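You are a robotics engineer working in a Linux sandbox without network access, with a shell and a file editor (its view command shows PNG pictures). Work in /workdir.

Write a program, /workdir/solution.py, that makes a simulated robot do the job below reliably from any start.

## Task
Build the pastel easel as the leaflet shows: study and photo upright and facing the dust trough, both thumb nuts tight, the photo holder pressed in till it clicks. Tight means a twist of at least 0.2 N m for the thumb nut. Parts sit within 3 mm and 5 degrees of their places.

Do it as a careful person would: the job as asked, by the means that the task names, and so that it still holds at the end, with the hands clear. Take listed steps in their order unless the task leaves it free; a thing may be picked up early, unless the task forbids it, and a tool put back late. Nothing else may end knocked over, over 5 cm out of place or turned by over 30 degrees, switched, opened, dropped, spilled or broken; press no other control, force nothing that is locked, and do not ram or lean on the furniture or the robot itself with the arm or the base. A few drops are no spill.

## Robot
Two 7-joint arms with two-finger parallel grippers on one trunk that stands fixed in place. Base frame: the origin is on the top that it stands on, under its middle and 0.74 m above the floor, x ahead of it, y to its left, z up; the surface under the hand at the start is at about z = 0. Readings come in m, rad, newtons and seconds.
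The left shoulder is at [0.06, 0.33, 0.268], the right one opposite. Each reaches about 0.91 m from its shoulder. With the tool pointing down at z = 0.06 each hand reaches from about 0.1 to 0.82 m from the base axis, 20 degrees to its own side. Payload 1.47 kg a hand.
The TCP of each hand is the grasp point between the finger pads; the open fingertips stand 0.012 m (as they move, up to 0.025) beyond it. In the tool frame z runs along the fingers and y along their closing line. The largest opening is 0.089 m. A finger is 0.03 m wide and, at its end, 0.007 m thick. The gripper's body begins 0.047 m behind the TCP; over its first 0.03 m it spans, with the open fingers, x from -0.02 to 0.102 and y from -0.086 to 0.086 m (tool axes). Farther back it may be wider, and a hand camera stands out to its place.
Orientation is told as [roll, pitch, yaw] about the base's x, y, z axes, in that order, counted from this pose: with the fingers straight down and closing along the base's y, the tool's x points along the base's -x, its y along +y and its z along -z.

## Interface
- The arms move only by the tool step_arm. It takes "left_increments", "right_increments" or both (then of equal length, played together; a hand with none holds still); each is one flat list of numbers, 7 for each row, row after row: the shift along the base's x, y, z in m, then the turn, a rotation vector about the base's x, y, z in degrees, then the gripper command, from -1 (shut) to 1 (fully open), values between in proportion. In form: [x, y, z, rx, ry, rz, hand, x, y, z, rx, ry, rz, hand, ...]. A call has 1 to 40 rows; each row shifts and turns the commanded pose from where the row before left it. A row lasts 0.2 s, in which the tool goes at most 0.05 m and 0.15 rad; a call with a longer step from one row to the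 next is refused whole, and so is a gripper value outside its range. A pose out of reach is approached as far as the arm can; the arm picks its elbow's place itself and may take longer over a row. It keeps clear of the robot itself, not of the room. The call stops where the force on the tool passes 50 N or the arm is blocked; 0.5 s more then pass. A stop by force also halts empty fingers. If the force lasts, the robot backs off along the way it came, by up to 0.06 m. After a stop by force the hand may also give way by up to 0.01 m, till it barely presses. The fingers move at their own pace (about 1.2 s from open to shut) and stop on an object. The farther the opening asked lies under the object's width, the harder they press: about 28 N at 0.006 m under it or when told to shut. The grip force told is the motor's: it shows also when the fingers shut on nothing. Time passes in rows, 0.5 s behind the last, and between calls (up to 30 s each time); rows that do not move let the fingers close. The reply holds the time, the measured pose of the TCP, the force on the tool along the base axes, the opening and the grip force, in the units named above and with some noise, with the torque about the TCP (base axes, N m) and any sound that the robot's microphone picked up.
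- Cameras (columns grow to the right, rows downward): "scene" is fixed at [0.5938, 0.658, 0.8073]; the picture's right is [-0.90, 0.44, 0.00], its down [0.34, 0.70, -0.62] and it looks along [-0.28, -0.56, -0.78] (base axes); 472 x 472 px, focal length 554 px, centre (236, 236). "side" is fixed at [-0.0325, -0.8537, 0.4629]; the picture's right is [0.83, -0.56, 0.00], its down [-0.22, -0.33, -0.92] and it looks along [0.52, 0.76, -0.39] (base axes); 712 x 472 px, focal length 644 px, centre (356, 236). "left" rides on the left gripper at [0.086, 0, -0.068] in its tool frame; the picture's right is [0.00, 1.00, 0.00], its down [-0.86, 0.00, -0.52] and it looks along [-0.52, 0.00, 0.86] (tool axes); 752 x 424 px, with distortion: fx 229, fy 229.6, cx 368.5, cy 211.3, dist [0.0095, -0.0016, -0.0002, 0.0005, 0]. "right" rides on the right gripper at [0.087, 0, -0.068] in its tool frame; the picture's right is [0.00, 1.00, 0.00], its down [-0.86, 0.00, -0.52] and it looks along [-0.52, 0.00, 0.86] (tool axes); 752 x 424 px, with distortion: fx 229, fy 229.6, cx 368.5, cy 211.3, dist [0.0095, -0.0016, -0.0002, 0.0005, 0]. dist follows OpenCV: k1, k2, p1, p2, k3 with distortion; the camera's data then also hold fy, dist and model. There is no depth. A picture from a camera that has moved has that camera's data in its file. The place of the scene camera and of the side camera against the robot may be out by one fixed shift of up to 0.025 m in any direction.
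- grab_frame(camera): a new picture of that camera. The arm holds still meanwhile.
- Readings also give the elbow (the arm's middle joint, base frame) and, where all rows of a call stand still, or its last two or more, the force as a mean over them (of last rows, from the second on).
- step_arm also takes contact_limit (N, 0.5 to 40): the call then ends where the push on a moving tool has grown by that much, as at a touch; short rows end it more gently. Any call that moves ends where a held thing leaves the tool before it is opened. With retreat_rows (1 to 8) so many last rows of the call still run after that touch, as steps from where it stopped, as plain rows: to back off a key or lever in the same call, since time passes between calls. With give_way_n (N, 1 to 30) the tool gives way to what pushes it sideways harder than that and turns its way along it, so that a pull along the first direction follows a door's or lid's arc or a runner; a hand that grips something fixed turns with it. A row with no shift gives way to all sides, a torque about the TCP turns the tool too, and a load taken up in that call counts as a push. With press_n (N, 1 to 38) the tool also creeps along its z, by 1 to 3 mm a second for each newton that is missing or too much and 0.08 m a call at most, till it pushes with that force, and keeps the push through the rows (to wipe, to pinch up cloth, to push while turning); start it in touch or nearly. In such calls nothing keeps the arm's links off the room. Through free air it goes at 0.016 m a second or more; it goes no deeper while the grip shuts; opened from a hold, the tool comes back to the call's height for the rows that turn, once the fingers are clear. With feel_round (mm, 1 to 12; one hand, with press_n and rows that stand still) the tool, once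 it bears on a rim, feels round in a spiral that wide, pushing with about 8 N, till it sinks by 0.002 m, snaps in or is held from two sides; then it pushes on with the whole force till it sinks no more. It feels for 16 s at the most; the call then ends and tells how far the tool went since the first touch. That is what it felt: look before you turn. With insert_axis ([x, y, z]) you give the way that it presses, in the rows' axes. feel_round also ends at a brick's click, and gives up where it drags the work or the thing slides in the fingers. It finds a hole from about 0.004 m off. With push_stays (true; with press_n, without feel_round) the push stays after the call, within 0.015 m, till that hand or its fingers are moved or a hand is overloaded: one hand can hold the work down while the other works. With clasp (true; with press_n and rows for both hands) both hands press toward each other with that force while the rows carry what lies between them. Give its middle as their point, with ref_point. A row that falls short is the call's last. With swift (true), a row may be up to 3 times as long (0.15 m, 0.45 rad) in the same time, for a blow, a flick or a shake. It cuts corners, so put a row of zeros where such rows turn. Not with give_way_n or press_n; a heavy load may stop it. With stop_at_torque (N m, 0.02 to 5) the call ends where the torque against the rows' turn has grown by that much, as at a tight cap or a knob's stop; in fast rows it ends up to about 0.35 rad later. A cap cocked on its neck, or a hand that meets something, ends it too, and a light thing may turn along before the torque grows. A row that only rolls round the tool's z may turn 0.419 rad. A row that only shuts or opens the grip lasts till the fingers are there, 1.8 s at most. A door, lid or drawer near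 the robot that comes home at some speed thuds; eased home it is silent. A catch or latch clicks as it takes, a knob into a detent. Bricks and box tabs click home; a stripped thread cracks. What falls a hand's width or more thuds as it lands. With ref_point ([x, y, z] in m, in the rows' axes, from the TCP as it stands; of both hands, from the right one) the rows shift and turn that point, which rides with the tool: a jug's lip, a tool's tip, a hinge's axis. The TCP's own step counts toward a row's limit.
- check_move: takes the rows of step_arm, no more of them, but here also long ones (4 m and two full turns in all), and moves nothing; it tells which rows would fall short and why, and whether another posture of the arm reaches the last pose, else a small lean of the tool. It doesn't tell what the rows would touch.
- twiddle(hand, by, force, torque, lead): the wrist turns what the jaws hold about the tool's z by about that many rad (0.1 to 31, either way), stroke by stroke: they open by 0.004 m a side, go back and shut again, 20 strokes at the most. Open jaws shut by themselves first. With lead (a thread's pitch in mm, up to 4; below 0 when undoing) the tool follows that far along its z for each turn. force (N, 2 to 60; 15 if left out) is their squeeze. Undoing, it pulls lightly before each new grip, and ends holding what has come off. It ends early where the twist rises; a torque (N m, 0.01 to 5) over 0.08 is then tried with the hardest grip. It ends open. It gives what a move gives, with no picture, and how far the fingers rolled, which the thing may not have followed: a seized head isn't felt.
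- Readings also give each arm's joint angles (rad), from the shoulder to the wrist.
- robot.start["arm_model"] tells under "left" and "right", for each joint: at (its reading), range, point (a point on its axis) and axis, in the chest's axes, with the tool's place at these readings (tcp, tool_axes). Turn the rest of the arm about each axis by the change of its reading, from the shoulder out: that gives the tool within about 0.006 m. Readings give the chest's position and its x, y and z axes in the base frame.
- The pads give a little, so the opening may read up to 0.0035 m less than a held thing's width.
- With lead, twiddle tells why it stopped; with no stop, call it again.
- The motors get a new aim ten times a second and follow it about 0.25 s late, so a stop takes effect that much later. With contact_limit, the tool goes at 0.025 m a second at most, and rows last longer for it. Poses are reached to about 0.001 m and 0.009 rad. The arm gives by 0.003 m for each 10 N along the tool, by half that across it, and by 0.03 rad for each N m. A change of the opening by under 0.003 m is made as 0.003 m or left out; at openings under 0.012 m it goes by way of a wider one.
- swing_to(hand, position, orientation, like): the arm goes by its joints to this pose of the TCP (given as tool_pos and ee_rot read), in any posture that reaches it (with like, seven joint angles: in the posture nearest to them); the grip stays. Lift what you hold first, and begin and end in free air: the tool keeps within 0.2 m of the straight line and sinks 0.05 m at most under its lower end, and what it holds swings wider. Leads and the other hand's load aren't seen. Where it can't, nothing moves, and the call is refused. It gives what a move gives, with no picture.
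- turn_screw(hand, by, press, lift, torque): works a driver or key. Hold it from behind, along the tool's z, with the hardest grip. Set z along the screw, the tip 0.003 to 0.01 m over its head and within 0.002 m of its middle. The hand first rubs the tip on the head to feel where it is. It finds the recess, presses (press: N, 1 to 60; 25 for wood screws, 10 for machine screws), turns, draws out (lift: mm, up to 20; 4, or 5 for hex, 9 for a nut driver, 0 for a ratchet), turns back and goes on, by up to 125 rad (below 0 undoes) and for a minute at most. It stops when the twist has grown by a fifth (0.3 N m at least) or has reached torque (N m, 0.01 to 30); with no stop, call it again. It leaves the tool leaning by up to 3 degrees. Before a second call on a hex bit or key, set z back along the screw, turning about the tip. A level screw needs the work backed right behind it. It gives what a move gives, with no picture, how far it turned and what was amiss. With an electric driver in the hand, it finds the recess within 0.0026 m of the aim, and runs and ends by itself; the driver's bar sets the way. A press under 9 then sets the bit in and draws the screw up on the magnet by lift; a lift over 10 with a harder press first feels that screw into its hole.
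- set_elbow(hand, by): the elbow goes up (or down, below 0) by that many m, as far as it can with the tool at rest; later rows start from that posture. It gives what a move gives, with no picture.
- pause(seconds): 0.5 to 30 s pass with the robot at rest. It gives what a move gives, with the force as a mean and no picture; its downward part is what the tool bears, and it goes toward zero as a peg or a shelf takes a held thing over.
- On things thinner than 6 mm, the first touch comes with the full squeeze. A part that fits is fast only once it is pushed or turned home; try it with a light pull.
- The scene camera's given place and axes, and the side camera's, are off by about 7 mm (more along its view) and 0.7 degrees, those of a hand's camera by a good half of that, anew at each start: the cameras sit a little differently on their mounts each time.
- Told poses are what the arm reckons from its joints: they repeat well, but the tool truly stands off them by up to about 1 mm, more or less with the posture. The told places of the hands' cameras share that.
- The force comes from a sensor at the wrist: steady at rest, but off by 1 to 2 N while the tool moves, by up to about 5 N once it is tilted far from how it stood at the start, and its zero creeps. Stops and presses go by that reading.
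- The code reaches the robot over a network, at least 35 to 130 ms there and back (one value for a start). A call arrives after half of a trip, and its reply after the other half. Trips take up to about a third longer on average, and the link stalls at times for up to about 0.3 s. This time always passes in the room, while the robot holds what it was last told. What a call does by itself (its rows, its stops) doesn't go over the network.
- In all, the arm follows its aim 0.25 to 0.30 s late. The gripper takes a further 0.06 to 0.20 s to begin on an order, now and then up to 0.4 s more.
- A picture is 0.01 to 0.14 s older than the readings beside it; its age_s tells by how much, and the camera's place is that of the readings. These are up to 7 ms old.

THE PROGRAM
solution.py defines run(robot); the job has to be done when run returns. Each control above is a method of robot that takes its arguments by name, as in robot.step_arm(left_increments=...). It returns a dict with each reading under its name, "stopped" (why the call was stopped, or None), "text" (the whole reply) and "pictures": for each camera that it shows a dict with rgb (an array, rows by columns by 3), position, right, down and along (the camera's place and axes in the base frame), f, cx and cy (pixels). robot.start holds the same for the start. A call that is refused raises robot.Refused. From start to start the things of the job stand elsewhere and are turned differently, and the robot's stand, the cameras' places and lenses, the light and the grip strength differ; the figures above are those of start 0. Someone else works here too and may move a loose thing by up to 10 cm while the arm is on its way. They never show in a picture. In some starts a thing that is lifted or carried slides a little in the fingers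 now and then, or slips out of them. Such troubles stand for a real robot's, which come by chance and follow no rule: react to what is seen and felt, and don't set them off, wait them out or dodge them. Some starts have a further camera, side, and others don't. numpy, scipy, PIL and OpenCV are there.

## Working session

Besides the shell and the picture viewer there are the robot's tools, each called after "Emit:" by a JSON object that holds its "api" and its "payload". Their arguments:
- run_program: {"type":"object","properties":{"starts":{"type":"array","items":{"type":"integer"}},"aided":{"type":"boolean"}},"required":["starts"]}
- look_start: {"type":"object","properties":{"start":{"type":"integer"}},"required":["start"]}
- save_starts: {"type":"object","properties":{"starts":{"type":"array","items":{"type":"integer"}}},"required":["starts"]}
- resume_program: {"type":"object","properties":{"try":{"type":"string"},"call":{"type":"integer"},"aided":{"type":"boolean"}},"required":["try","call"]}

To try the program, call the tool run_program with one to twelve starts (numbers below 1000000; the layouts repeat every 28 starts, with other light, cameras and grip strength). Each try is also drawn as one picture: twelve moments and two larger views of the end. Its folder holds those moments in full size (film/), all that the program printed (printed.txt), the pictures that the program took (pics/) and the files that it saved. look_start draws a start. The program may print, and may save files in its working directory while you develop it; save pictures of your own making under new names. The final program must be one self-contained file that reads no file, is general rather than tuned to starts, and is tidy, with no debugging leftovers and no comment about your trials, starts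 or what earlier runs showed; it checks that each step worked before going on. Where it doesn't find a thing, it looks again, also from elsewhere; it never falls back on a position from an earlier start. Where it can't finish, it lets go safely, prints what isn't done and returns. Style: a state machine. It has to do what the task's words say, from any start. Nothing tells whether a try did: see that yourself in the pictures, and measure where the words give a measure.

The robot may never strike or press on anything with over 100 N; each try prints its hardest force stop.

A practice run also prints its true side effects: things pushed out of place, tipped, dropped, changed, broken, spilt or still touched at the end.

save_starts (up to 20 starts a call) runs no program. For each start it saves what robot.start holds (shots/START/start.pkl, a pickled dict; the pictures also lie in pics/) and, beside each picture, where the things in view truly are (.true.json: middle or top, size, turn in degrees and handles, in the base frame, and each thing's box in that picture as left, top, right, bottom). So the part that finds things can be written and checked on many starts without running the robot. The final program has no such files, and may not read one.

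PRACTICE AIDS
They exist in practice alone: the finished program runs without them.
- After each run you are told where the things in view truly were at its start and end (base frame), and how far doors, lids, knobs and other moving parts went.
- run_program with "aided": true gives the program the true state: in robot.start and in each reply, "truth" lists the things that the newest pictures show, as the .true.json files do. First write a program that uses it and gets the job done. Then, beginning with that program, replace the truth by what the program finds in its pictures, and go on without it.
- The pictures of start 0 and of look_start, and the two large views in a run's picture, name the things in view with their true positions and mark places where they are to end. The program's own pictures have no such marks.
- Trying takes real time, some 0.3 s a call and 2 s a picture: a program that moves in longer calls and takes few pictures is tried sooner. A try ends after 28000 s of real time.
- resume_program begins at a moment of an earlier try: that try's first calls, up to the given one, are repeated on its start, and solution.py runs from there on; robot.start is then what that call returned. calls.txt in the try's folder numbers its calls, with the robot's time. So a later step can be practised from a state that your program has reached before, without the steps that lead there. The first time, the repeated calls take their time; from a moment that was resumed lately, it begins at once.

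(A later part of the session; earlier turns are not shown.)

```bash
cd /workdir && cat src/g_steps.py; cat dev.py; cat build.py; cat ed.py
```

```text
# ---------------------------------------------------------------- the leaflet's steps

State = enum.Enum('State', 'SURVEY PLAN APPROACH SEARCH GRASP SET_DOWN AIM PUT_BACK SQUARE GAUGE INSERT SETTLE '
                           'RELEASE TIGHTEN PRESS CHECK RECOVER FINISH END')


@dataclasses.dataclass
class Grip:
    """A way to hold a part: the tool's pose in the part's frame, the openings to hold and to come and go with,
    how far the hand backs along its fingers to leave, and how the part slants as it is set in."""
    tool: np.ndarray
    width: float
    opening: float
    cost: float = 0.0
    back: float = 0.0
    slant: np.ndarray = dataclasses.field(default_factory=lambda: np.eye(4))

    @property
    def slanting(self):
        return self.slant[2, 2] < 1


def pinch(tip, width, yaws, room=7, cost=0.0, leans=(0,)):
    """Grips from above with the fingertips at tip, or higher by what a lean takes; in mm and degrees."""
    return [Grip(at(*tip, yaw) @ at(0, 0, FINGER_HALF * abs(math.sin(lean * DEG))) @ turn(Y, lean * DEG) @ DOWN
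                 @ shift(z=-fingertip(width * MM)), width * MM, (width + 2 * room) * MM, cost + abs(lean) / 15)
            for yaw in yaws for lean in leans]


def table_grips(shape, where):
    """Grips across a part as it lies, just to set it down elsewhere; the more they lean, the more the
    fingertips' lower corner comes under its middle."""
    grips, size, leans = [], (shape.hi - shape.lo) / MM, (0, -6, 6, -20, 20, -40, 40)
    middle, floor = apply(where, shape.middle) / MM, apply(where, shape.coarse)[:, 2].min() / MM
    for (axis, width), side, lean, off in itertools.product(zip(where[:3, :3].T, size), (-90, 90), leans, (0, -7, 7, -14, 14)):
        if abs(axis[2]) < 0.5 and width < 70:
            yaw = math.atan2(axis[1], axis[0]) + side * DEG
            x = off + FINGER_HALF * np.sign(lean) * (1 - abs(lean) / 45 - math.cos(lean * DEG))
            tip = middle[0] + x * math.cos(yaw), middle[1] + x * math.sin(yaw), floor + 2.5
            grips += pinch(tip, width, [yaw / DEG], 5, (off / 11) ** 2, [lean])
    return [dataclasses.replace(grip, tool=inv(where) @ grip.tool) for grip in grips]


def righting_grips(width, thickness, height, sides, yaws=(180,), cost=0.0):
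    """Grips that lean half-way, to take a part that lies on its side and to set it in upright."""
    grips = []
    for side, lean, yaw in itertools.product(sides, (45, 60), yaws):
        out = max(0, FINGER_HALF * math.cos(lean * DEG) + 2 - thickness / 2)
        tip = at(0, 0, 0, side) @ at(0, out, height + (lean - 45) / 4, 90) @ turn(Y, lean * DEG)
        tool = tip @ at(0, 0, 0, yaw) @ DOWN @ shift(z=-fingertip(width * MM))
        grips.append(Grip(tool, width * MM, (width + 14) * MM, cost + (lean - 45) / 30, back=0.02))
    return grips


def trough_grips():
    """Grips on the trough's front wall; it is set down slanting, so that the hand leans away from the frame."""
    grips = []
    for side, x, lean in itertools.product((0, 180), (0, -25, 25), (11, 15)):
        for grip in pinch((x, -14.5, 9), 3, (0, 180), room=5, cost=abs(x) / 50 + (lean - 11) / 8):
            slant = at(0, -14, 0) @ turn(X, lean * DEG) @ at(0, 16, 0)
            grips.append(dataclasses.replace(grip, tool=at(0, 0, 0, side) @ grip.tool, back=0.19,
                                             slant=at(0, 0, 0, side) @ slant @ at(0, 0, 0, side)))
    return grips


def bridge(where, kind, point):
    """The upright frame midway between a point (mm) of two like parts, facing as the base does."""
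    a, b = (apply(where[f'{kind} {k}'], np.array(point) * MM) for k in (1, 2))
    along = (b - a) * np.sign((b - a) @ where['base'][:3, 0])
    return shift(*(a + b) / 2) @ turn(Z, math.atan2(along[1], along[0]))


def either_way(seat):
    return [seat, seat @ at(0, 0, 0, 180)]


def post_seats(where):
    return [where['base'] @ at(s * POST_X, FRAME_Y, POST_FOOT, 90 + 90 * s) for s in (-1, 1)]


def ledge_seats(where):
    return either_way(bridge(where, 'post', (9.5, 0, 169)) @ at(0, 0, BASE_TOP - POST_TOP))


def study_seats(where):
    return [bridge(where, 'post', (9.5, 0, 169)) @ at(0, 0, BASE_TOP + 28 - POST_TOP)]


def rail_seats(where):
    return either_way(bridge(where, 'post', (0, 0, 196)) @ at(0, 0, POST_TOP - STUD_TOP))


def nut_seats(where):
    return [level(where[post] @ at(0, 0, 196)) @ at(0, 0, RAIL_TOP + NUT_TRAVEL - STUD_TOP, yaw)
            for post in ('post 1', 'post 2') for yaw in range(0, 360, 45)]


def holder_seats(where):
    return either_way(level(where['rail']) @ at(0, 0, 3))


def photo_seats(where):
    slot = level(where['holder'] @ at(0, 0, 18))
    return [max(either_way(slot), key=lambda seat: seat[:3, 0] @ where['base'][:3, 0])]


def trough_seats(where):
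    return either_way(where['base'] @ at(0, TROUGH_Y, 25))


def fork_seats(where):
    return [seat for s in (-1, 1) for seat in either_way(where['base'] @ at(s * FORK_X, FORK_Y, 14))]


def stick_seats(where):
    return either_way(bridge(where, 'fork', (0, 0, 67)))


@dataclasses.dataclass
class Step:
    """One part to put in: its seats, its grips, how deep it goes in (mm), what follows once it is let go,
    what to do if it slides in the fingers, and how many newtons it takes to enter if it is a push fit."""
    part: str
    seats: object
    grips: list
    depth: float
    then: State = State.CHECK
    if_slid: State = State.GAUGE
    push_fit: float = 0


POSTS, NUTS, FORKS = ('post 1', 'post 2'), ('nut 1', 'nut 2'), ('fork 1', 'fork 2')
LEANS = (0, -15, 15)
POST_GRIPS = (pinch((0, 0, 131), 28, (0, 180), leans=LEANS) + pinch((0, 0, 131), 26, (90, 270), 5, 1, LEANS)
              + righting_grips(26, 28, 105, (0, 180), cost=3) + righting_grips(28, 26, 105, (90, 270), cost=3))
FORK_GRIPS = (pinch((0, 0, 34), 16, (90, 270), 6, leans=LEANS) + pinch((0, 0, 34), 26, (0, 180), 6, leans=LEANS)
              + righting_grips(16, 26, 48, (0, 180), cost=3) + righting_grips(26, 16, 48, (90, 270), cost=3))
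STEPS = [
    *(Step(post, post_seats, POST_GRIPS, 20) for post in POSTS),
    Step('ledge', ledge_seats, pinch((24.5, 0, 7), 22, (0,), 6) + pinch((-24.5, 0, 7), 22, (180,), 6), 149, if_slid=State.PUT_BACK),
    Step('study', study_seats, pinch((-28, 0, 76), 5, (0,)) + pinch((28, 0, 76), 5, (180,)), 121, if_slid=State.SQUARE),
    Step('rail', rail_seats, pinch((-22, 0, 2.5), 28, (0,), 6) + pinch((22, 0, 2.5), 28, (180,), 6), 27, if_slid=State.PUT_BACK),
    *(Step(nut, nut_seats, pinch((0, 0, 3.5), 26, range(0, 360, 45), 5, leans=LEANS), 6, State.TIGHTEN) for nut in NUTS),
    Step('holder', holder_seats, righting_grips(32, 16, 22, (0, 180), (0, 180)) + pinch((0, 0, 14), 32, (90, 270), cost=1),
         11, State.PRESS, push_fit=14),
    Step('photo', photo_seats, pinch((0, 0, 28), 2, (0, 180)), 15, if_slid=State.SQUARE),
    Step('trough', trough_seats, trough_grips(), 5, if_slid=State.PUT_BACK),
    *(Step(fork, fork_seats, FORK_GRIPS, 16) for fork in FORKS),
    Step('stick', stick_seats, pinch((0, 0, -8), 12, (0, 180)) + pinch((0, 0, -3.5), 12, (0, 180), cost=2), 11),
]
"""dev helpers: truth -> poses, logging"""
import sys,os,time,pickle,traceback
sys.path.insert(0,'/workdir')
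from easel import *
import easel
from dv import draw,fmt,fo,sheet
TN={'easel base':'base','grooved post':'post','hand rest fork':'fork','mounted sunset study':'study','ledge rail':'ledge','top rail':'rail','small photo card':'photo','dust trough':'trough','red hand rest stick':'stick','thumb nut':'nut','photo holder':'holder','grey batten rest':'rest','grey parts stand':'stand'}
def truth_where(truth,stand=True):
    out={}
    for t in truth:
        n=TN.get(t['name'])
        if n is None: continue
        if n in('post','fork','nut'): n+=' 2' if n+' 1' in out else ' 1'
        sh=SHAPES[n];c=np.array(t['centre'])
        T=shift(*c)@turn(Z,t['yaw']*DEG)
        if n=='holder' and t['tilt']>60: T=T@turn(X,90*DEG)
        if n in('stand','rest'): T[2,3]=0;out[n]=T
        else: out[n]=T@shift(*-sh.middle)
    if 'stand' in out and stand:
        for n,T in IN_STAND.items(): out[n]=out['stand']@T
    return out
def truth_all(start):
    import json,glob
    seen={}
    for f in glob.glob(f'/workdir/shots/{start%28}/pics/*.true.json'):
        for t in json.load(open(f))['things']: seen[(t['name'],tuple(t['centre']))]=t
    return list(seen.values())
def fill(where):
    if 'stand' not in where:
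        where['stand']=level(where['study'])@inv(IN_STAND['study']); where['stand'][2,3]=0
        for n,T in IN_STAND.items(): where[n]=where['stand']@T
    return where
def truth_clutter(truth):
    c=np.zeros(CELLS)
    for t in truth:
        if t['name'] in TN or 'size' not in t: continue
        sx,sy,sz=t['size'];g=np.stack(np.meshgrid(np.arange(-sx/2,sx/2+.004,.004),np.arange(-sy/2,sy/2+.004,.004),[0]),-1).reshape(-1,3)
        P=apply(shift(*t['centre'])@turn(Z,t['yaw']*DEG),g);h=np.full(len(P),t['foot_top_z'][1])
        if 'leaflet' in t['name']:
            s=np.sign(turn(Z,t['yaw']*DEG)[:2,1]@np.array(t['centre'][:2])); h=h*np.clip((s*g[:,1]+sy/2)/0.09,0,1)
        np.maximum.at(c,cells(P),h)
    return c

np.set_printoptions(precision=3,suppress=True,linewidth=160)
class DevJob(Job):
    n=0;truth=None;calls=0;aided=False
    def __init__(self,robot):
        Job.__init__(self,robot)
        self.truth=robot.start.get('truth');self.seen={}
        for name in ('step_arm','grab_frame','check_move','twiddle','pause','swing_to','set_elbow'):
            if hasattr(robot,name): setattr(robot,name,self.spy(name,getattr(robot,name)))
    def spy(self,name,f):
        def g(**k):
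            self.calls+=1
            r=f(**k)
            if name=='grab_frame':
                self.truth=r.get('truth')
                for t in self.truth or []: self.seen[(t['name'],tuple(t['centre']))]=t
            if name=='check_move' and 'fall short' in r['text']: self.note('   check_move:',r['text'][:330].replace('\n',' '))
            heard=[t for t in r['text'].split('\n') if 'heard' in t]
            if heard: self.note('   HEARD',heard)
            if r.get('stopped') and 'as much as was asked' not in r['stopped']: self.note('   STOPPED',r['stopped'])
            return r
        return g
    def note(self,*a):
        with open('log.txt','a') as f: print(f"[{self.rig.reading['time_s']:.0f}]",*a,file=f)
    def err(self,name,b,view):
        c=[t for t in self.truth or [] if TN.get(t['name'])==name.split()[0]]
        if not c: return ''
        w=b.world(view);m=apply(w,b.shape.middle);t=min(c,key=lambda t:norm(m-t['centre']))
        R=level(view.tool@DOWN@turn(Z,math.pi))[:3,:3] if view.tool is not None else np.eye(3)
        return f"err {np.round((m-t['centre'])@R/MM,1)} yaw {wrap(2*(heading(w)-t['yaw']*DEG))/2/DEG:.1f} tilt {math.acos(min(1,w[2,2]))/DEG:.1f}/{t['tilt']}"
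    def show(self,tag,bodies,views):
        self.n+=1
        import re
        names=re.findall(r'[a-z]+(?: \d)?',tag) if tag!='cal' else ['base']
        self.note(f'  fit {self.n}',*[f'\n      {"*" if b.held else " "}{nm:7s} sup {b.support:.2f} n {b.tally[:,1].sum():3.0f} {np.round(b.tally[:,0]/np.maximum(b.tally[:,1],1),2) if 1<len(views)<4 else ""} off {np.round(fo(b.freedoms[0].offset),1)} {self.err(nm,b,views[-1])}' for nm,b in zip(names,bodies)])
        os.makedirs('fits',exist_ok=True)
        pickle.dump((names,[(b.prior,b.pose,b.held) for b in bodies],dict(self.where),[(v.rgb.astype(np.uint8),v.told,v.focal,v.centre,v.dist,v.mount.offset,v.tool,v.gap) for v in views],self.truth),open(f'fits/{self.n:03d}.pkl','wb'))
    def miss(self,text):
        arm=self.active
        if not arm.load: return self.note('  ',text,arm.pose[:3,3],arm.force)
        rel=inv(self.seat@self.choice.grip.slant)@arm.pose@arm.load.where
        self.note('  ',text,np.round(rel[:3,3]/MM,1),np.round(rotvec(rel)/DEG,1),arm.force,arm.read('ft_torque'),arm.gap)
    def found(self,name,bodies,views):
        b=bodies[name];self.n+=1
        old,self.truth=self.truth,(list(self.seen.values()) if not self.surveyed else self.truth)
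        self.note('  found',name,f'fit {self.n} sup {b.support:.2f} seen {b.seen}',fmt(b.pose),self.err(name,b,views[-1]));self.truth=old
        if self.surveyed:
            self.n-=1;self.show(' '.join(bodies),list(bodies.values()),views)
    def checked(self,name,body,place):
        rel=inv(place)@body.pose
        self.note('CHECK',name,round(body.support,2),np.round(rel[:3,3]/MM,1),np.round(rotvec(rel)/DEG,1))
    def report(self):
        Job.report(self);self.note('REPORT',[s.part for s in self.steps])
    def enter(self,state):
        self.note('==',state.name,self.steps[0].part if self.steps else '','call',self.calls)
        os.makedirs('states',exist_ok=True)
        c=self.choice;sc=self.scene
        d=dict(state=state.name,steps=[s.part for s in self.steps],choice=c and (c.arm.side,c.grip,c.seat),riders=sc.riders,where=self.where,active=self.active and self.active.side,clutter=sc.clutter,bare=sc.bare,
               arms={a.side:(a.chain,a.mount,a.grip,a.load,a.aim) for a in self.rig.arms},eyes={a.side:a.eye for a in self.rig.arms},tables={a.side:sc.tables.get(a.mount) for a in self.rig.arms},joints={a.side:a.joints for a in self.rig.arms},setbacks=[str(s) for s in self.setbacks],origin=self.origin,regrips=self.regrips,calls=self.calls,n=self.n,time=self.rig.reading['time_s'])
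        pickle.dump(d,open(f'states/{self.calls:04d}_{state.name}.pkl','wb'))
    def restore(self,f):
        d=pickle.load(open(f,'rb'));sc=self.scene;self.surveyed=True
        self.where.update(d['where']);self.active=d['active'] and getattr(self.rig,d['active']);sc.clutter=d['clutter']
        if 'riders' in d:
            for k in sc.riders: sc.riders[k][:]=d['riders'][k]
            sc.bare=d['bare'];self.origin=d['origin'];self.regrips=d['regrips'];self.setbacks=[Setback(s) for s in d['setbacks']]
        self.steps=[s for s in STEPS if s.part in d['steps']];self.calls=d['calls'];self.n=d['n']
        if d['choice']: self.choice=Plan(getattr(self.rig,d['choice'][0]),*d['choice'][1:])
        for a in self.rig.arms: a.chain,a.mount,a.grip,a.load,a.aim=d['arms'][a.side]
        for a in self.rig.arms: a.eye=d.get('eyes',{}).get(a.side,a.eye)
        for a in self.rig.arms: sc.tables[a.mount]=d.get('tables',{}).get(a.side)
        self.saved=d
        return State[d['state']]
def main(robot,resume=None):
    job=DevJob(robot)
    try: job.run(job.restore(resume) if resume else State.SURVEY)
    except Exception:
        job.note('CRASH',traceback.format_exc());raise
import glob
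open('/workdir/easel.py','w').write(''.join(open(f).read() for f in sorted(glob.glob('/workdir/src/?_*.py'))))
def sub(f,a,b):
    f='/workdir/'+f;s=open(f).read(); assert s.count(a)==1,(f,a,s.count(a)); open(f,'w').write(s.replace(a,b))
def between(f,a,b,new):
    """replace from marker a up to (not including) marker b (None = end)"""
    f='/workdir/'+f;s=open(f).read(); assert s.count(a)==1,(f,a,s.count(a))
    i=s.index(a);j=len(s) if b is None else s.index(b,i+1)
    open(f,'w').write(s[:i]+new+s[j:])
```

```bash
cd /workdir && sed -n 1,350p src/h_job.py
```

```text
# ---------------------------------------------------------------- the job

AWKWARD = 5.5
MOST_SETBACKS, MOST_PLANS = 8, 30
SWING_HEIGHT = 0.45
GIVE = 0.3 * MM
NUT_TORQUE, NUT_LEAD = 0.3, 1.0
FEELS = [[(0.0, 0.0)] + [(-r * math.cos(a * DEG), r * math.sin(a * DEG)) for a in angles]
         for r, angles in ((1.3, (0, 180, 60, -60, 120, -120)), (2.4, (30, -30, 90, -90, 150, -150)), (2.8, (0, 60, -60, 180, 120, -120)))]
SURVEY = ((0.33, 0.0, 90), (0.33, 0.17, 90), (0.33, 0.36, 90), (0.52, 0.47, 180), (0.52, 0.28, 180), (0.52, 0.09, 180),
          (0.33, 0.1, 240), (0.33, 0.28, 250), (0.33, 0.47, 250))


def raised(where, height):
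    return shift(z=height) @ where


def straight(a, b, step=0.025):
    count = 1 + int(apart(a, b)[0] / step)
    return [between(a, b, k / count) for k in range(count + 1)]


def way_in(step, grip, seat):
    """The tool's poses from free air down into a seat."""
    place = seat @ grip.slant @ grip.tool
    hover = raised(place, step.depth * MM + HOVER)
    return straight(hover @ shift(z=-grip.back), hover)[:-1] + straight(hover, place)


@dataclasses.dataclass
class Plan:
    arm: Arm
    grip: Grip
    seat: int
    cost: float = math.inf

    @property
    def key(self):
        return self.arm.side, id(self.grip), self.seat


class Job:
    """The state machine: each state is a method that returns the next state, or raises a setback."""

    def __init__(self, robot):
        self.rig = Rig(robot)
        self.scene = Scene(self.rig)
        self.where, self.built = self.scene.where, self.scene.riders['base']
        self.steps, self.surveyed = list(STEPS), False
        self.active = None
        self.begin_step()

    def begin_step(self):
        self.choice = self.origin = None
        self.banned, self.missed, self.setbacks = set(), [], []
        self.plans = self.regrips = self.asides = 0

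    def run(self, state=State.SURVEY):
        while state is not State.END:
            self.enter(state)
            try:
                state = getattr(self, state.name.lower())()
            except (Setback, self.rig.robot.Refused) as setback:
                self.note('SETBACK', state.name, setback)
                self.setbacks.append(setback)
                if isinstance(setback, NoWay) and self.choice:
                    self.banned.add(self.choice.key)
                hopeful = len(self.setbacks) <= MOST_SETBACKS
                state = State.END if state is State.FINISH else State.RECOVER if hopeful else State.FINISH
        self.report()

    def report(self):
        if self.steps:
            print('Not done:', ', '.join(dict.fromkeys(step.part for step in self.steps)) + '.', 'Last setback:', self.setbacks[-1])
        else:
            print('The easel is built.')

    @property
    def step(self):
        return self.steps[0]

    @property
    def arm(self):
        return self.choice.arm

    @property
    def seat(self):
        return self.step.seats(self.where)[self.choice.seat]

    # ---- getting about

    def travel(self, arm, *goals):
        """Takes a hand over everything to the handiest of some poses, if need be by way of an easy posture.
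        The other arm is parked first."""
        if self.active not in (None, arm):
            self.park(self.active)
        self.active = arm
        if not self.reach(arm, goals):
            self.unwind(arm)
            if not self.reach(arm, goals):
                raise NoWay('there is no way to the pose')

    def unwind(self, arm):
        """Takes a hand high over the table, where its arm can swing into the easy posture."""
        self.note('UNWIND', arm.joints)
        home = hand_pose((0.38, 0.33 * arm.sign, SWING_HEIGHT), math.pi)
        if not self.reach(arm, [home]):
            arm.try_to(raised(arm.aim, max(0, SWING_HEIGHT - arm.aim[2, 3])))
        if arm.aim[2, 3] < TALLEST + 0.06:
            raise NoWay(f'the {arm.side} arm cannot rise')
        if norm(arm.joints - EASY_POSTURE) > 0.4:
            arm.swing(home)
        self.note('   unwound', arm.joints)

    def reach(self, arm, goals):
        skyline = self.scene.skyline()
        searches = [routes(arm, arm.aim, arm.joints, goal, skyline, arm.load) for goal in goals]
        for batch in itertools.zip_longest(*searches):
            for way, _ in sorted(filter(None, batch), key=lambda r: len(r[0]) + 5 * arm.chain.cramp(r[1])):
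                if arm.can_follow(way):
                    arm.go(*way, still=2)
                    return True
        return False

    def send_either(self, goals):
        """Takes the hand at work to one of some poses or, if it can't get there, the other hand."""
        arm = self.active or self.rig.left
        try:
            self.travel(arm, *goals)
        except NoWay:
            self.travel(self.rig.other(arm), *goals)
        return self.active

    def park(self, arm):
        self.travel(arm, *(hand_pose((0.3, 0.74 * arm.sign, 0.36), arm.sign * yaw * DEG) for yaw in (200, 290)))
        arm.raise_elbow()
        self.active = None

    def aloft(self, tool):
        """A pose of the hand at work, raised as far as it takes to stand over everything."""
        load = self.active.load if self.active else None
        return raised(tool, max(0, clear_heights([tool], self.scene.skyline(), load)[0] - tool[2, 3]))

    def lower(self, line, height, pace, limit):
        """Lowers the tool to a height over a pose, or till it touches; returns the height reached."""
        stopped = self.active.move(raised(line, height), pace=pace, contact_limit=limit, still=0)
        self.miss('touch' if stopped else 'free')
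        return self.active.pose[2, 3] - line[2, 3]

    # ---- planning

    def plan(self):
        """Chooses how to take the next part; one that lies badly is first set down where there is room."""
        self.choice = None
        self.plans += 1
        if self.plans > MOST_PLANS:
            raise Setback(f'the {self.step.part} cannot be taken')
        if self.step.part not in self.where:
            return State.SEARCH
        if self.active:
            self.active.raise_elbow()
        choice = self.best_plan(self.step, self.where[self.step.part])
        if choice.cost > AWKWARD and self.active:
            self.unwind(self.active)
            choice = self.best_plan(self.step, self.where[self.step.part])
        if choice.cost > AWKWARD and self.step.depth and self.asides < 3 and (self.step.push_fit or choice.cost == math.inf):
            aside = self.step_aside()
            detour = self.best_plan(aside, self.where[aside.part])
            if detour.cost + 3 < choice.cost:
                self.steps.insert(0, aside)
                choice = detour
        if choice.cost == math.inf:
            self.banned.clear()
            raise Setback(f'there is no way to hold the {self.step.part}')
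        self.note('plan', self.step.part, round(choice.cost, 2), choice.arm.side, [g is choice.grip for g in self.step.grips].index(True), choice.seat)
        self.choice = choice
        return State.APPROACH

    def free_seats(self, step):
        """The part's seats that no part of its kind sits in, with their numbers."""
        twins = [where for name, where in self.where.items() if name != step.part and SHAPES[name] is SHAPES[step.part]]
        return [(k, seat) for k, seat in enumerate(step.seats(self.where)) if all(apart(seat, twin)[0] > 0.02 for twin in twins)]

    def best_plan(self, step, where, good=0.0):
        """The hand, the grip and the seat with the most room round them, for a part that lies at where."""
        scene, name, seats = self.scene, step.part, self.free_seats(step)
        options, known = [], {}
        for grip in step.grips:
            hand, pick = hand_shape(round(grip.opening / MM)), where @ grip.tool
            cost = grip.cost + scene.crowding(hand, straight(raised(pick, 0.2), pick), [name]) if pick[2, 2] < -0.4 else math.inf
            cost += 5 * sum(apart(pick, missed)[0] < 0.012 and apart(pick, missed)[1] < 20 * DEG for missed in self.missed)
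            for k, seat in seats if cost < math.inf else ():
                way = way_in(step, grip, seat)
                key = (np.round(way[-1], 3) + 0.0).tobytes()
                if key not in known:
                    known[key] = scene.crowding(hand, way, [name])
                options += [(cost + known[key] + 20 * max(0, 0.02 - arm.sign * pick[1, 3]), Plan(arm, grip, k), way)
                            for arm in self.rig.arms]
        best, skyline, fetches = Plan(None, None, 0), scene.skyline(), {}
        for cost, option, way in sorted(options, key=lambda option: option[0]):
            if cost < best.cost - 0.3 and best.cost > good and option.key not in self.banned:
                arm, pick = option.arm, where @ option.grip.tool
                if option.key[:2] not in fetches:
                    fetches[option.key[:2]] = next(routes(arm, arm.aim, arm.joints, pick, skyline), None)
                option.cost = cost + self.strain(arm, fetches[option.key[:2]], way, skyline, Load(name, inv(option.grip.tool)))
                best = min(best, option, key=lambda plan: plan.cost)
        return best

    def strain(self, arm, fetch, way, skyline, load):
        """A cost for the postures of an arm that fetches a part and takes it along a way in."""
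        carry = fetch and next(routes(arm, fetch[0][-1], fetch[1], way[0], skyline, load), None)
        enter = carry and arm.chain.follow(carry[1], way)
        if not enter:
            return math.inf
        return (len(fetch[0]) + len(carry[0])) / 200 + sum(
            arm.chain.cramp(joints) + self.scene.forearm_crowding(arm.chain.forearm(joints))
            for joints in (fetch[1], carry[1], enter[-1]))

    def step_aside(self):
        """A step that sets the next part down on a free patch of the table, lying so that it is easy to take."""
        where, shape = self.where[self.step.part], SHAPES[self.step.part]
        middle = apply(where, shape.middle)
        lying = shift(-middle[0], -middle[1], -apply(where, shape.coarse)[:, 2].min()) @ where
        spots = []
        for x, y in itertools.islice(self.scene.free_patches(shape.radius, middle), 3):
            turned = (shift(x, y) @ turn(Z, yaw * DEG) @ lying for yaw in (0, 180, 90, 270, 45, 225, 135, 315))
            spots += itertools.islice((spot for spot in turned if self.best_plan(self.step, spot, 3).cost < 3), 2)
        return Step(self.step.part, lambda _: spots, table_grips(shape, where), 0)

    def feasible(self, pick):
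        """Asks the robot whether it can take the part and bring it to its seat."""
        arm, grip = self.arm, self.choice.grip
        way, down = way_in(self.step, grip, self.seat), arm.chain.follow(arm.joints, [pick])
        carries = routes(arm, pick, down[0], way[0], self.scene.skyline(), Load(self.step.part, inv(grip.tool))) if down else ()
        return any(arm.can_follow([pick] + carry + way) for carry, _ in carries)

    # ---- looking

    def survey(self):
        """Finds the kit's things, and whatever else stands on the table."""
        views = self.sweep()
        if not self.locate('base', views):
            raise Lost('the base is not to be seen')
        self.scene.map_clutter(views)
        for arm in reversed(self.rig.arms):
            self.calibrate(arm)
        if not self.locate('stand', views):
            raise Lost('the stand is not to be seen')
        for name in (*BATTENS, 'rest', 'holder'):
            self.locate(name, views)
        self.scene.map_clutter(views)
        self.surveyed = True
        self.begin_step()
        return State.PLAN

    def sweep(self):
        """Pictures of the whole table, from both hands; after each setback they look another way."""
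        views, aside = [], (0, 20, -20)[len(self.setbacks) % 3]
        for arm in self.rig.arms:
            arm.grip = 1.0
            arm.go(raised(arm.aim, max(0, 0.33 - arm.aim[2, 3])), still=0)
        self.active = self.active or self.rig.right
        for arm in self.rig.arms:
            for x, y, yaw in SURVEY:
                with contextlib.suppress(NoWay):
                    self.travel(arm, self.aloft(hand_pose((x, arm.sign * y, 0.33), arm.sign * (yaw + aside) * DEG)))
                    views.append(arm.look())
        self.show('survey', [], views)
        self.scene.tables.update(table_tones(views))
        return views

    def look_round(self, arm, point, height):
        """Pictures of a place from three sides."""
        views, bearing = [], arm.chain.polar(shift(*point))[0]
        for angle in (60, 180, 300):
            for x, aside in itertools.product((point[0], max(point[0], 0.3)), (0, -30, 30)):
                with contextlib.suppress(NoWay):
                    self.travel(arm, self.aloft(hand_pose((x, point[1], height), bearing + arm.sign * (angle + aside) * DEG)))
                    views.append(arm.look())
                    break
        return views

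    def calibrate(self, arm):
        """Finds how the hand's camera sits, from three looks at the base."""
        views = self.look_round(arm, self.where['base'][:3, 3], 0.235)
        body = loose(BASE, self.where['base'], (8, 8, 0.02, 0.01, 0.01, 2))
        fit([body], views, self.scene.bodies(['base']), (14, 14, 12, 10, 8, 6, 5, 4, 3, 2, 2, 2), calibrate=True)
        self.show('cal', [body], views)
        if len(views) < 2 or not body.seen:
            arm.mount.offset = np.zeros(6)
            raise Setback(f'the {arm.side} camera does not show the base')
        self.where['base'] = body.pose

    def locate(self, name, views, guesses=(), **window):
        """Looks for a thing in pictures, and believes in it if they show it clearly."""
        bodies = self.scene.find(name, views, guesses, **window)
        self.found(name, bodies, views)
        if bodies[name].seen:
            self.where.update((other, body.pose) for other, body in bodies.items())
        return bodies[name].seen

    def search(self):
        """Looks for the part, or with the part in hand for the base: first where it was last, then all over the table."""
        holding = self.active and self.active.load
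        name = 'base' if holding else self.step.part
        guesses = [where for where in (self.where.get(name), None if holding else self.origin) if where is not None]
        if guesses and self.active:
            point = apply(guesses[0], SHAPES[name].middle)
            self.active.grip = -1.0 if holding else 1.0
            views = self.look_round(self.active, point, 0.29)
            if views and self.relocate(name, views, guesses, corners=point[:2] + [[-0.2], [0.2]], pitch=2 * MM):
                return State.AIM if holding else State.PLAN
        if not holding:
            views = self.sweep()
            if self.relocate(name, views, guesses):
                self.scene.map_clutter(views)
                return State.PLAN
        raise Lost(f'the {name} is not to be seen')

    def relocate(self, name, views, guesses, **window):
        """Finds a thing anew, after the base and the stand if the pictures show that those have moved."""
        for carrier, riders in self.scene.riders.items():
            bodies = self.scene.assembly(carrier, self.where[carrier], (3, 3, 0.02, 0.01, 0.01, 2), 0.1)
            best_fit([bodies], views, self.scene.bodies(bodies))
            if bodies[carrier].evidence.sum() < -10 and self.locate(carrier, views, **window) and name in riders:
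                return True
        if name != 'base':
            self.scene.take(name)
            guesses = guesses + [seat for _, seat in self.free_seats(self.step)]
        return self.locate(name, views, guesses, **window)

    def refine(self, bodies, views, others=(), reaches=(5, 4, 3, 3, 2, 2)):
        """Fits named bodies to pictures, and believes the result."""
        fit(list(bodies.values()), views, self.scene.bodies(bodies) + list(others), reaches)
        self.show(' '.join(bodies), list(bodies.values()), views)
        self.where.update((name, body.pose) for name, body in bodies.items())
        return bodies

    def easel(self, play):
        return self.scene.assembly('base', self.where['base'], (2, 2, 1, 0.15, 0.15, 1), play)

    def ways_slid(self, views):
        """The ways in which the part may have slid down and turned between the fingers: as amounts,
        as its poses in the hand, and how well the pictures suit each."""
        load, down = self.arm.load, -views[-1].tool[2, :3]
        shape, tip = SHAPES[load.name], fingertip(load.width)
        pads = shift(z=tip / 2) @ turn(Y, math.atan2(down[0], down[2]))
        deep = min(45, (tip - apply(load.taken, shape.coarse)[:, 2].min()) / MM)
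```

```bash
cd /workdir && sed -n 351,680p src/h_job.py
```

```text
        amounts, moves = slides(pads, np.arange(-2.4, 2.5, 0.8), np.arange(-1.6, deep, 0.8), np.arange(-20, 20.1, 0.5))
        scores = np.mean([scan(Body(shape, load.taken, held=True), view, moves @ load.taken) for view in views], 0)
        return amounts, moves @ load.taken, scores - 0.004 * amounts[:, 0] ** 2 - 0.002 * np.abs(amounts[:, 2])

    def has_slid(self, views):
        """Whether the pictures show clearly that the part has slid; it takes more each time."""
        amounts, _, scores = self.ways_slid(views)
        gain = scores.max() - scores[(np.abs(amounts[:, 1:]) < (1.7, 1.1)).all(1)].max()
        self.note('   slide', amounts[scores.argmax()], f'gain {gain:.2f} of {scores.max():.2f}', 'SLID' * int(gain > 0.07 * (1 + self.regrips)))
        return gain > 0.07 * (1 + self.regrips)

    def held(self, view):
        """The part in the hand, fitted to a picture."""
        load = self.arm.load
        play = Freedom((0.5, 0.3, 0.4, 0.2, 0.25, 0.2), shift(z=fingertip(load.width) / 2))
        part = Body(SHAPES[load.name], load.taken, play, held=True)
        fit([part], [view], reaches=(3, 3, 2, 2))
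        self.show(load.name, [part], [view])
        return part

    # ---- taking a part

    def approach(self):
        """Looks at the part from two sides, the second time from right over the grip."""
        arm, name = self.arm, self.step.part
        shape, pick = SHAPES[name], self.where[name] @ self.choice.grip.tool
        middle = apply(self.where[name], shape.middle)
        out = (middle - arm.chain.shoulder)[:2]
        x, y = arm.chain.shoulder[:2] + unit(out) * max(norm(out), 0.22)
        yaw = arm.chain.polar(pick)[3]
        arm.grip = 1.0
        views = []
        with contextlib.suppress(NoWay):
            self.travel(arm, *(self.aloft(hand_pose((x, y, pick[2, 3] + 0.09), yaw + s * 90 * DEG)) for s in (-1, 1)))
            views.append(arm.look())
        self.travel(arm, self.aloft(raised(pick, 0.05)))
        views.append(arm.look())
        in_stand = name in self.scene.riders['stand']
        if not in_stand and name not in BATTENS:
            self.locate(name, views, [self.where[name]], corners=middle[:2] + [[-0.08], [0.08]], pitch=2 * MM)
            if not arm.near(raised(self.where[name] @ self.choice.grip.tool, arm.aim[2, 3] - pick[2, 3]), 0.02):
                return State.PLAN
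        body = loose(shape, self.where[name], (3, 3, 0.5, 1.5, 1.5, 3)) if in_stand else resting(shape, self.where[name])
        self.refine({name: body}, views, reaches=(7, 5, 4, 3, 2, 2))
        if body.gone or not body.seen:
            raise Lost(f'the {name} is not where it was')
        return State.GRASP

    def grasp(self):
        arm, grip, name = self.arm, self.choice.grip, self.step.part
        pick = self.where[name] @ grip.tool
        if not self.feasible(pick):
            self.note('BANNED')
            self.banned.add(self.choice.key)
            return State.PLAN
        arm.set_gap(grip.opening)
        arm.go(raised(pick, arm.aim[2, 3] - pick[2, 3]), still=0)
        self.missed.append(pick)
        arm.go(pick, pace=0.005, contact_limit=6)
        self.origin = self.where[name]
        self.clamp()
        self.missed.pop()
        arm.go(raised(arm.aim, 0.03), pace=0.005, contact_limit=12)
        return State.AIM if self.step.depth else State.SET_DOWN

    def clamp(self):
        """Shuts the fingers on the part, which turns it square to them."""
        arm, grip, name = self.arm, self.choice.grip, self.step.part
        arm.set_gap(0)
        self.note('shut', arm.gap, arm.force, arm.read('grip_force'))
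        if not max(grip.width - 3.5 * MM, 0.4 * grip.width) < arm.gap < grip.width + 2 * MM:
            raise Setback(f'the {name} is not between the fingers')
        seen, ideal = inv(arm.pose) @ self.scene.take(name), inv(grip.tool)
        middle = apply(inv(seen), Z * fingertip(grip.width) / 2)
        slip = apply(seen, middle) - apply(ideal, middle)
        taken = shift(slip[0], 0, slip[2]) @ ideal
        arm.load = Load(name, taken, arm.gap, taken)

    def let_go(self, where):
        self.arm.set_gap(self.choice.grip.opening)
        self.arm.load = None
        self.where[self.step.part] = where

    def lay_down(self, place, early=math.inf):
        """Lowers the part to a place and leaves it there, unless it meets something so much too early."""
        arm = self.arm
        line = place @ inv(arm.load.where)
        self.travel(arm, raised(line, HOVER))
        if self.lower(line, -4 * MM, 3 * MM, 5) > early:
            raise Setback(f'there is no room for the {self.step.part}')
        self.let_go(place)
        arm.go(raised(arm.aim, 0.06), pace=0.02, still=0)

    def set_down(self):
        """Puts the part on a free patch of the table."""
        self.lay_down(self.seat, 0.015)
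        self.steps.pop(0)
        self.banned.clear()
        self.asides += 1
        return State.PLAN

    def put_back(self):
        """Lays a batten that has slid back where it lay, to take it anew."""
        self.regrips += 1
        self.lay_down(self.origin)
        return State.APPROACH

    def square(self):
        """Stands a card that has slid on the front of the base, and grips it anew as it stands there."""
        arm, grip, name = self.arm, self.choice.grip, self.step.part
        self.regrips += 1
        spot = pose(self.seat[:3, :3], (self.where['base'] @ at(0, FORK_Y, BASE_TOP))[:3, 3])
        self.travel(arm, raised(spot @ grip.tool, HOVER))
        self.lower(spot @ grip.tool, -2 * MM, 3 * MM, 5)
        for _ in range(2):
            self.let_go(spot)
            arm.go(spot @ grip.tool, pace=0.005, contact_limit=6)
            self.clamp()
            amounts, moves = slides(np.eye(4), np.arange(-25, 25, 0.3), 0, 0)
            taken, view = arm.load.taken, arm.look()
            best = (scan(Body(SHAPES[name], taken, held=True), view, moves @ taken) - 0.003 * np.abs(amounts[:, 0])).argmax()
            arm.load.where = arm.load.taken = moves[best] @ taken
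            self.note('   squared', amounts[best])
            self.show(name, [Body(SHAPES[name], arm.load.taken, Freedom((1,) * 6), held=True)], [view])
            spot = arm.pose @ arm.load.taken
            if abs(amounts[best, 0]) < 2:
                break
        arm.go(raised(arm.aim, 0.03), pace=0.005, contact_limit=12)
        return State.AIM

    def gauge(self):
        """Touches a part that has slid down beside its seat, to feel how far it has, and sees how it has turned."""
        arm, load = self.arm, self.arm.load
        self.regrips += 1
        line = raised(self.seat, self.step.depth * MM) @ inv(load.taken) @ shift(y=7 * MM)
        self.travel(arm, raised(line, HOVER))
        felt = self.lower(line, -4 * MM, 1.5 * MM, 2) + 2 * GIVE
        arm.go(raised(line, felt + 0.008), pace=0.005, still=2)
        amounts, poses, scores = self.ways_slid([arm.look()])
        points, rows = SHAPES[load.name].coarse, (line @ poses)[:, 2]
        sunk = apply(line @ load.taken, points)[:, 2].min() - (rows[:, :3] @ points.T).min(1) - rows[:, 3]
        best = (scores - 0.05 * ((sunk - felt) / MM) ** 2).argmax()
        load.where = load.taken = poses[best]
        self.note('   gauged', round(felt / MM, 1), amounts[best])
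        return State.AIM

    # ---- putting it in

    def aim(self):
        """Brings the part over its seat, and measures the one against the other."""
        arm, step, grip = self.arm, self.step, self.choice.grip
        self.travel(arm, way_in(step, grip, self.seat)[0])
        views = []
        for height, options in ((HOVER, dict(pace=0.02)), (0.008, dict(pace=0.005, contact_limit=3))):
            arm.go(raised(self.seat @ grip.slant, step.depth * MM + height) @ inv(arm.load.where), still=2, **options)
            views.append(arm.look())
            if self.has_slid(views):
                return step.if_slid
            part = self.held(views[-1])
            arm.load.where = part.pose
            if self.refine(self.easel(0.25), views[-1:], [part])['base'].gone:
                raise Lost('the base is not where it was')
        return State.INSERT

    def feel_in(self):
        """Feels for the way into the seat; returns the tool's pose for the part seated along it, and the height over that."""
        arm, step, seat = self.arm, self.step, self.seat
        depth, limit = step.depth * MM, step.push_fit or 2
        entered = depth - (3 * MM if step.push_fit else min(4.5 * MM, 0.6 * depth))
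        aimed = seat @ self.choice.grip.slant @ inv(arm.load.where)
        for dx, dy in FEELS[len(self.setbacks) % len(FEELS)]:
            line = shift(*level(aimed)[:3, :2] @ (dx * MM, dy * MM)) @ aimed
            arm.go(raised(line, depth + 3 * MM), pace=0.01, still=2)
            free = arm.force
            self.miss(f'aim {dx:.1f} {dy:.1f}')
            height = self.lower(line, entered - 2 * MM - limit * GIVE, MM, limit)
            if height > entered:
                arm.go(raised(line, depth + 3 * MM), pace=0.005, still=0)
            if step.if_slid is not State.GAUGE and self.has_slid([arm.look()]):
                break
            if height < entered:
                return line, height, free
        raise Setback(f'the {step.part} does not go in')

    def insert(self):
        """Lowers the part to its seat, yielding to what pushes it sideways."""
        arm = self.arm
        self.rig.clicked = False
        line, height, free = self.feel_in()
        if self.step.push_fit:
            arm.move(raised(line, height), still=0)
            return State.RELEASE
        jams = 0
        while jams < 5:
            goal = max(height - 0.04, 8 * MM) if height > 10 * MM else -4 * MM
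            height = self.lower(line, goal, *((4 * MM, 5) if goal > 0 else (MM, 3)))
            if height < (6.5 if jams > 1 else 2.5) * MM:
                return State.SETTLE if self.choice.grip.slanting else State.RELEASE
            if height > goal + 1.5 * MM:
                jams += 1
                push = unit((arm.force - free) * [1, 1, 0]) * 0.8 * MM
                height += 3 * MM
            else:
                arm.move(still=2)
                push = np.clip((arm.force - free) * [1, 1, 0] / 6.7, -1, 1) * MM
            self.note('    push', push / MM)
            line = shift(*push) @ line
            arm.go(raised(line, height), still=0)
        raise Setback(f'the {self.step.part} jams')

    def settle(self):
        """Draws the slanting trough against the front of its recess, so that it falls in flat."""
        arm = self.arm
        arm.go(raised(arm.aim, 1.5 * MM))
        arm.move(shift(*self.where['base'][:3, 1] * -5 * MM) @ arm.aim, pace=MM, contact_limit=2, still=0)
        self.miss('settled')
        return State.RELEASE

    def release(self):
        """Leaves the part in its seat."""
        self.let_go(self.seat)
        self.built.append(self.step.part)
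        self.arm.go(raised(self.arm.aim, 0.01), way_in(self.step, self.choice.grip, self.seat)[0], pace=0.02, still=0)
        return self.step.then

    def tighten(self):
        """Runs the nut down its stud till the twist reaches the torque."""
        arm, name, grip = self.arm, self.step.part, self.choice.grip
        middle = apply(self.where[name], NUT.middle) + Z * (fingertip(grip.width) - 3.5 * MM)
        start = hand_pose(middle, arm.chain.polar(self.seat @ grip.tool)[3])
        arm.set_gap(grip.opening)
        self.travel(arm, raised(start, 0.03))
        arm.go(start, pace=0.005, contact_limit=6)
        left, run = self.where[name][2, 3] - self.seat[2, 3] + NUT_TRAVEL * MM, 0.0
        for _ in range(4):
            reply = self.rig.call('twiddle', hand=arm.side, by=31, force=15, torque=NUT_TORQUE, lead=NUT_LEAD)
            self.note('twiddle', [t for t in reply['text'].split('\n') if not t.startswith(('left_', 'right_', 'chest'))], arm.pose[:3, 3] - start[:3, 3])
            rolled = sum(map(float, re.findall(r'fingers rolled: -?([\d.]+)', reply['text'])))
            run += rolled / (2 * math.pi) * NUT_LEAD * MM
            tight = 'torque asked for' in (reply['stopped'] or '')
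            if tight or run > left + 3 * MM:
                break
        self.where[name] = raised(self.where[name], -min(run, left))
        arm.aim, arm.grip = arm.pose, 2 * arm.gap / FULL_GAP - 1
        arm.go(raised(arm.aim, 0.04), pace=0.02, still=0)
        self.note('TIGHT', tight, round(run / MM, 1))
        if not tight or run < left - 3 * MM:
            raise Setback(f'{name} is not tight on the rail')
        return State.CHECK

    def press(self):
        """Pushes the holder home with the shut fingertips, till it clicks."""
        top = self.where[self.step.part] @ shift(z=HOLDER.hi[2])
        arm = self.send_either([raised(top @ at(0, 0, 0, yaw) @ DOWN, fingertip(0) + 0.025) for yaw in (0, 180, 90, 270)])
        line = raised(arm.aim, -0.025)
        arm.set_gap(0)
        arm.go(raised(line, 0.008), pace=0.005, contact_limit=5, still=0)
        for limit in (15, 26, 38):
            self.lower(line, -8 * MM - 2 * limit * GIVE, 0.7 * MM, limit)
            arm.go(raised(line, 0.005), pace=0.005, still=0)
            if self.rig.clicked:
                break
        arm.go(raised(line, 0.025), pace=0.02, still=0)
        self.note('CLICKED', self.rig.clicked)
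        if not self.rig.clicked:
            raise Setback('the holder does not click')
        return State.CHECK

    def check(self):
        """Looks at the easel from above its front and, if the part does not seem in place, from three sides."""
        name, frame = self.step.part, self.where['base'] @ at(0, 15, 320)
        place = raised(self.seat, -NUT_TRAVEL * MM * (name in NUTS))
        for arm in self.rig.arms:
            arm.grip = 1.0
        arm = self.send_either([self.aloft(frame @ at(0, 0, 0, yaw) @ DOWN) for yaw in (90, 50, 130)])
        for again in (False, True):
            views = self.look_round(arm, place[:3, 3], 0.3) if again else [arm.look()]
            body = self.refine(self.easel(1.0), views)[name]
            self.checked(name, body, place)
            if body.seen and norm(apply(body.pose, body.shape.middle) - apply(place, body.shape.middle)) < 3 * MM:
                self.steps.pop(0)
                self.begin_step()
                return State.PLAN if self.steps else State.FINISH
        self.built.remove(name)
        raise Lost(f'the {name} is not in its place')

    # ---- setbacks, and the end

    def recover(self):
        """Gets clear of things, and takes the step up again: with the part if it is still held, else by looking for it."""
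        arm = self.active
        if arm and arm.holds():
            arm.try_to(raised(arm.aim, max(0, way_in(self.step, self.choice.grip, self.seat)[0][2, 3] - arm.aim[2, 3])),
                       pace=0.005, contact_limit=15)
            if self.step.depth:
                return State.SEARCH if isinstance(self.setbacks[-1], Lost) else self.step.if_slid
            self.choice.seat = (self.choice.seat + 1) % len(self.step.seats(self.where))
            return State.SET_DOWN
        if arm and arm.load:
            self.where[arm.load.name] = arm.pose @ arm.load.where
            arm.load = None
        if arm:
            arm.set_gap(max(arm.gap, self.choice.grip.opening if self.choice else FULL_GAP))
            arm.try_to(raised(arm.aim, 0.03), pace=0.005)
        if not self.surveyed:
            return State.SURVEY
        if not self.step.depth:
            self.steps.pop(0)
        return self.step.then if self.step.part in self.built else State.SEARCH

    def finish(self):
        """Puts a part that is still held back where it was taken from, and takes the hand away."""
        arm = self.active
        if arm and arm.holds():
            with contextlib.suppress(Setback):
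                self.travel(arm, raised(self.origin @ inv(arm.load.where), HOVER))
            self.lower(arm.aim, -arm.aim[2, 3], 3 * MM, 4)
            arm.set_gap(arm.gap + 0.012)
            arm.go(raised(arm.aim, 0.06), pace=0.02)
        if arm:
            arm.load = None
            self.park(arm)
        return State.END


def run(robot):
    Job(robot).run()
```

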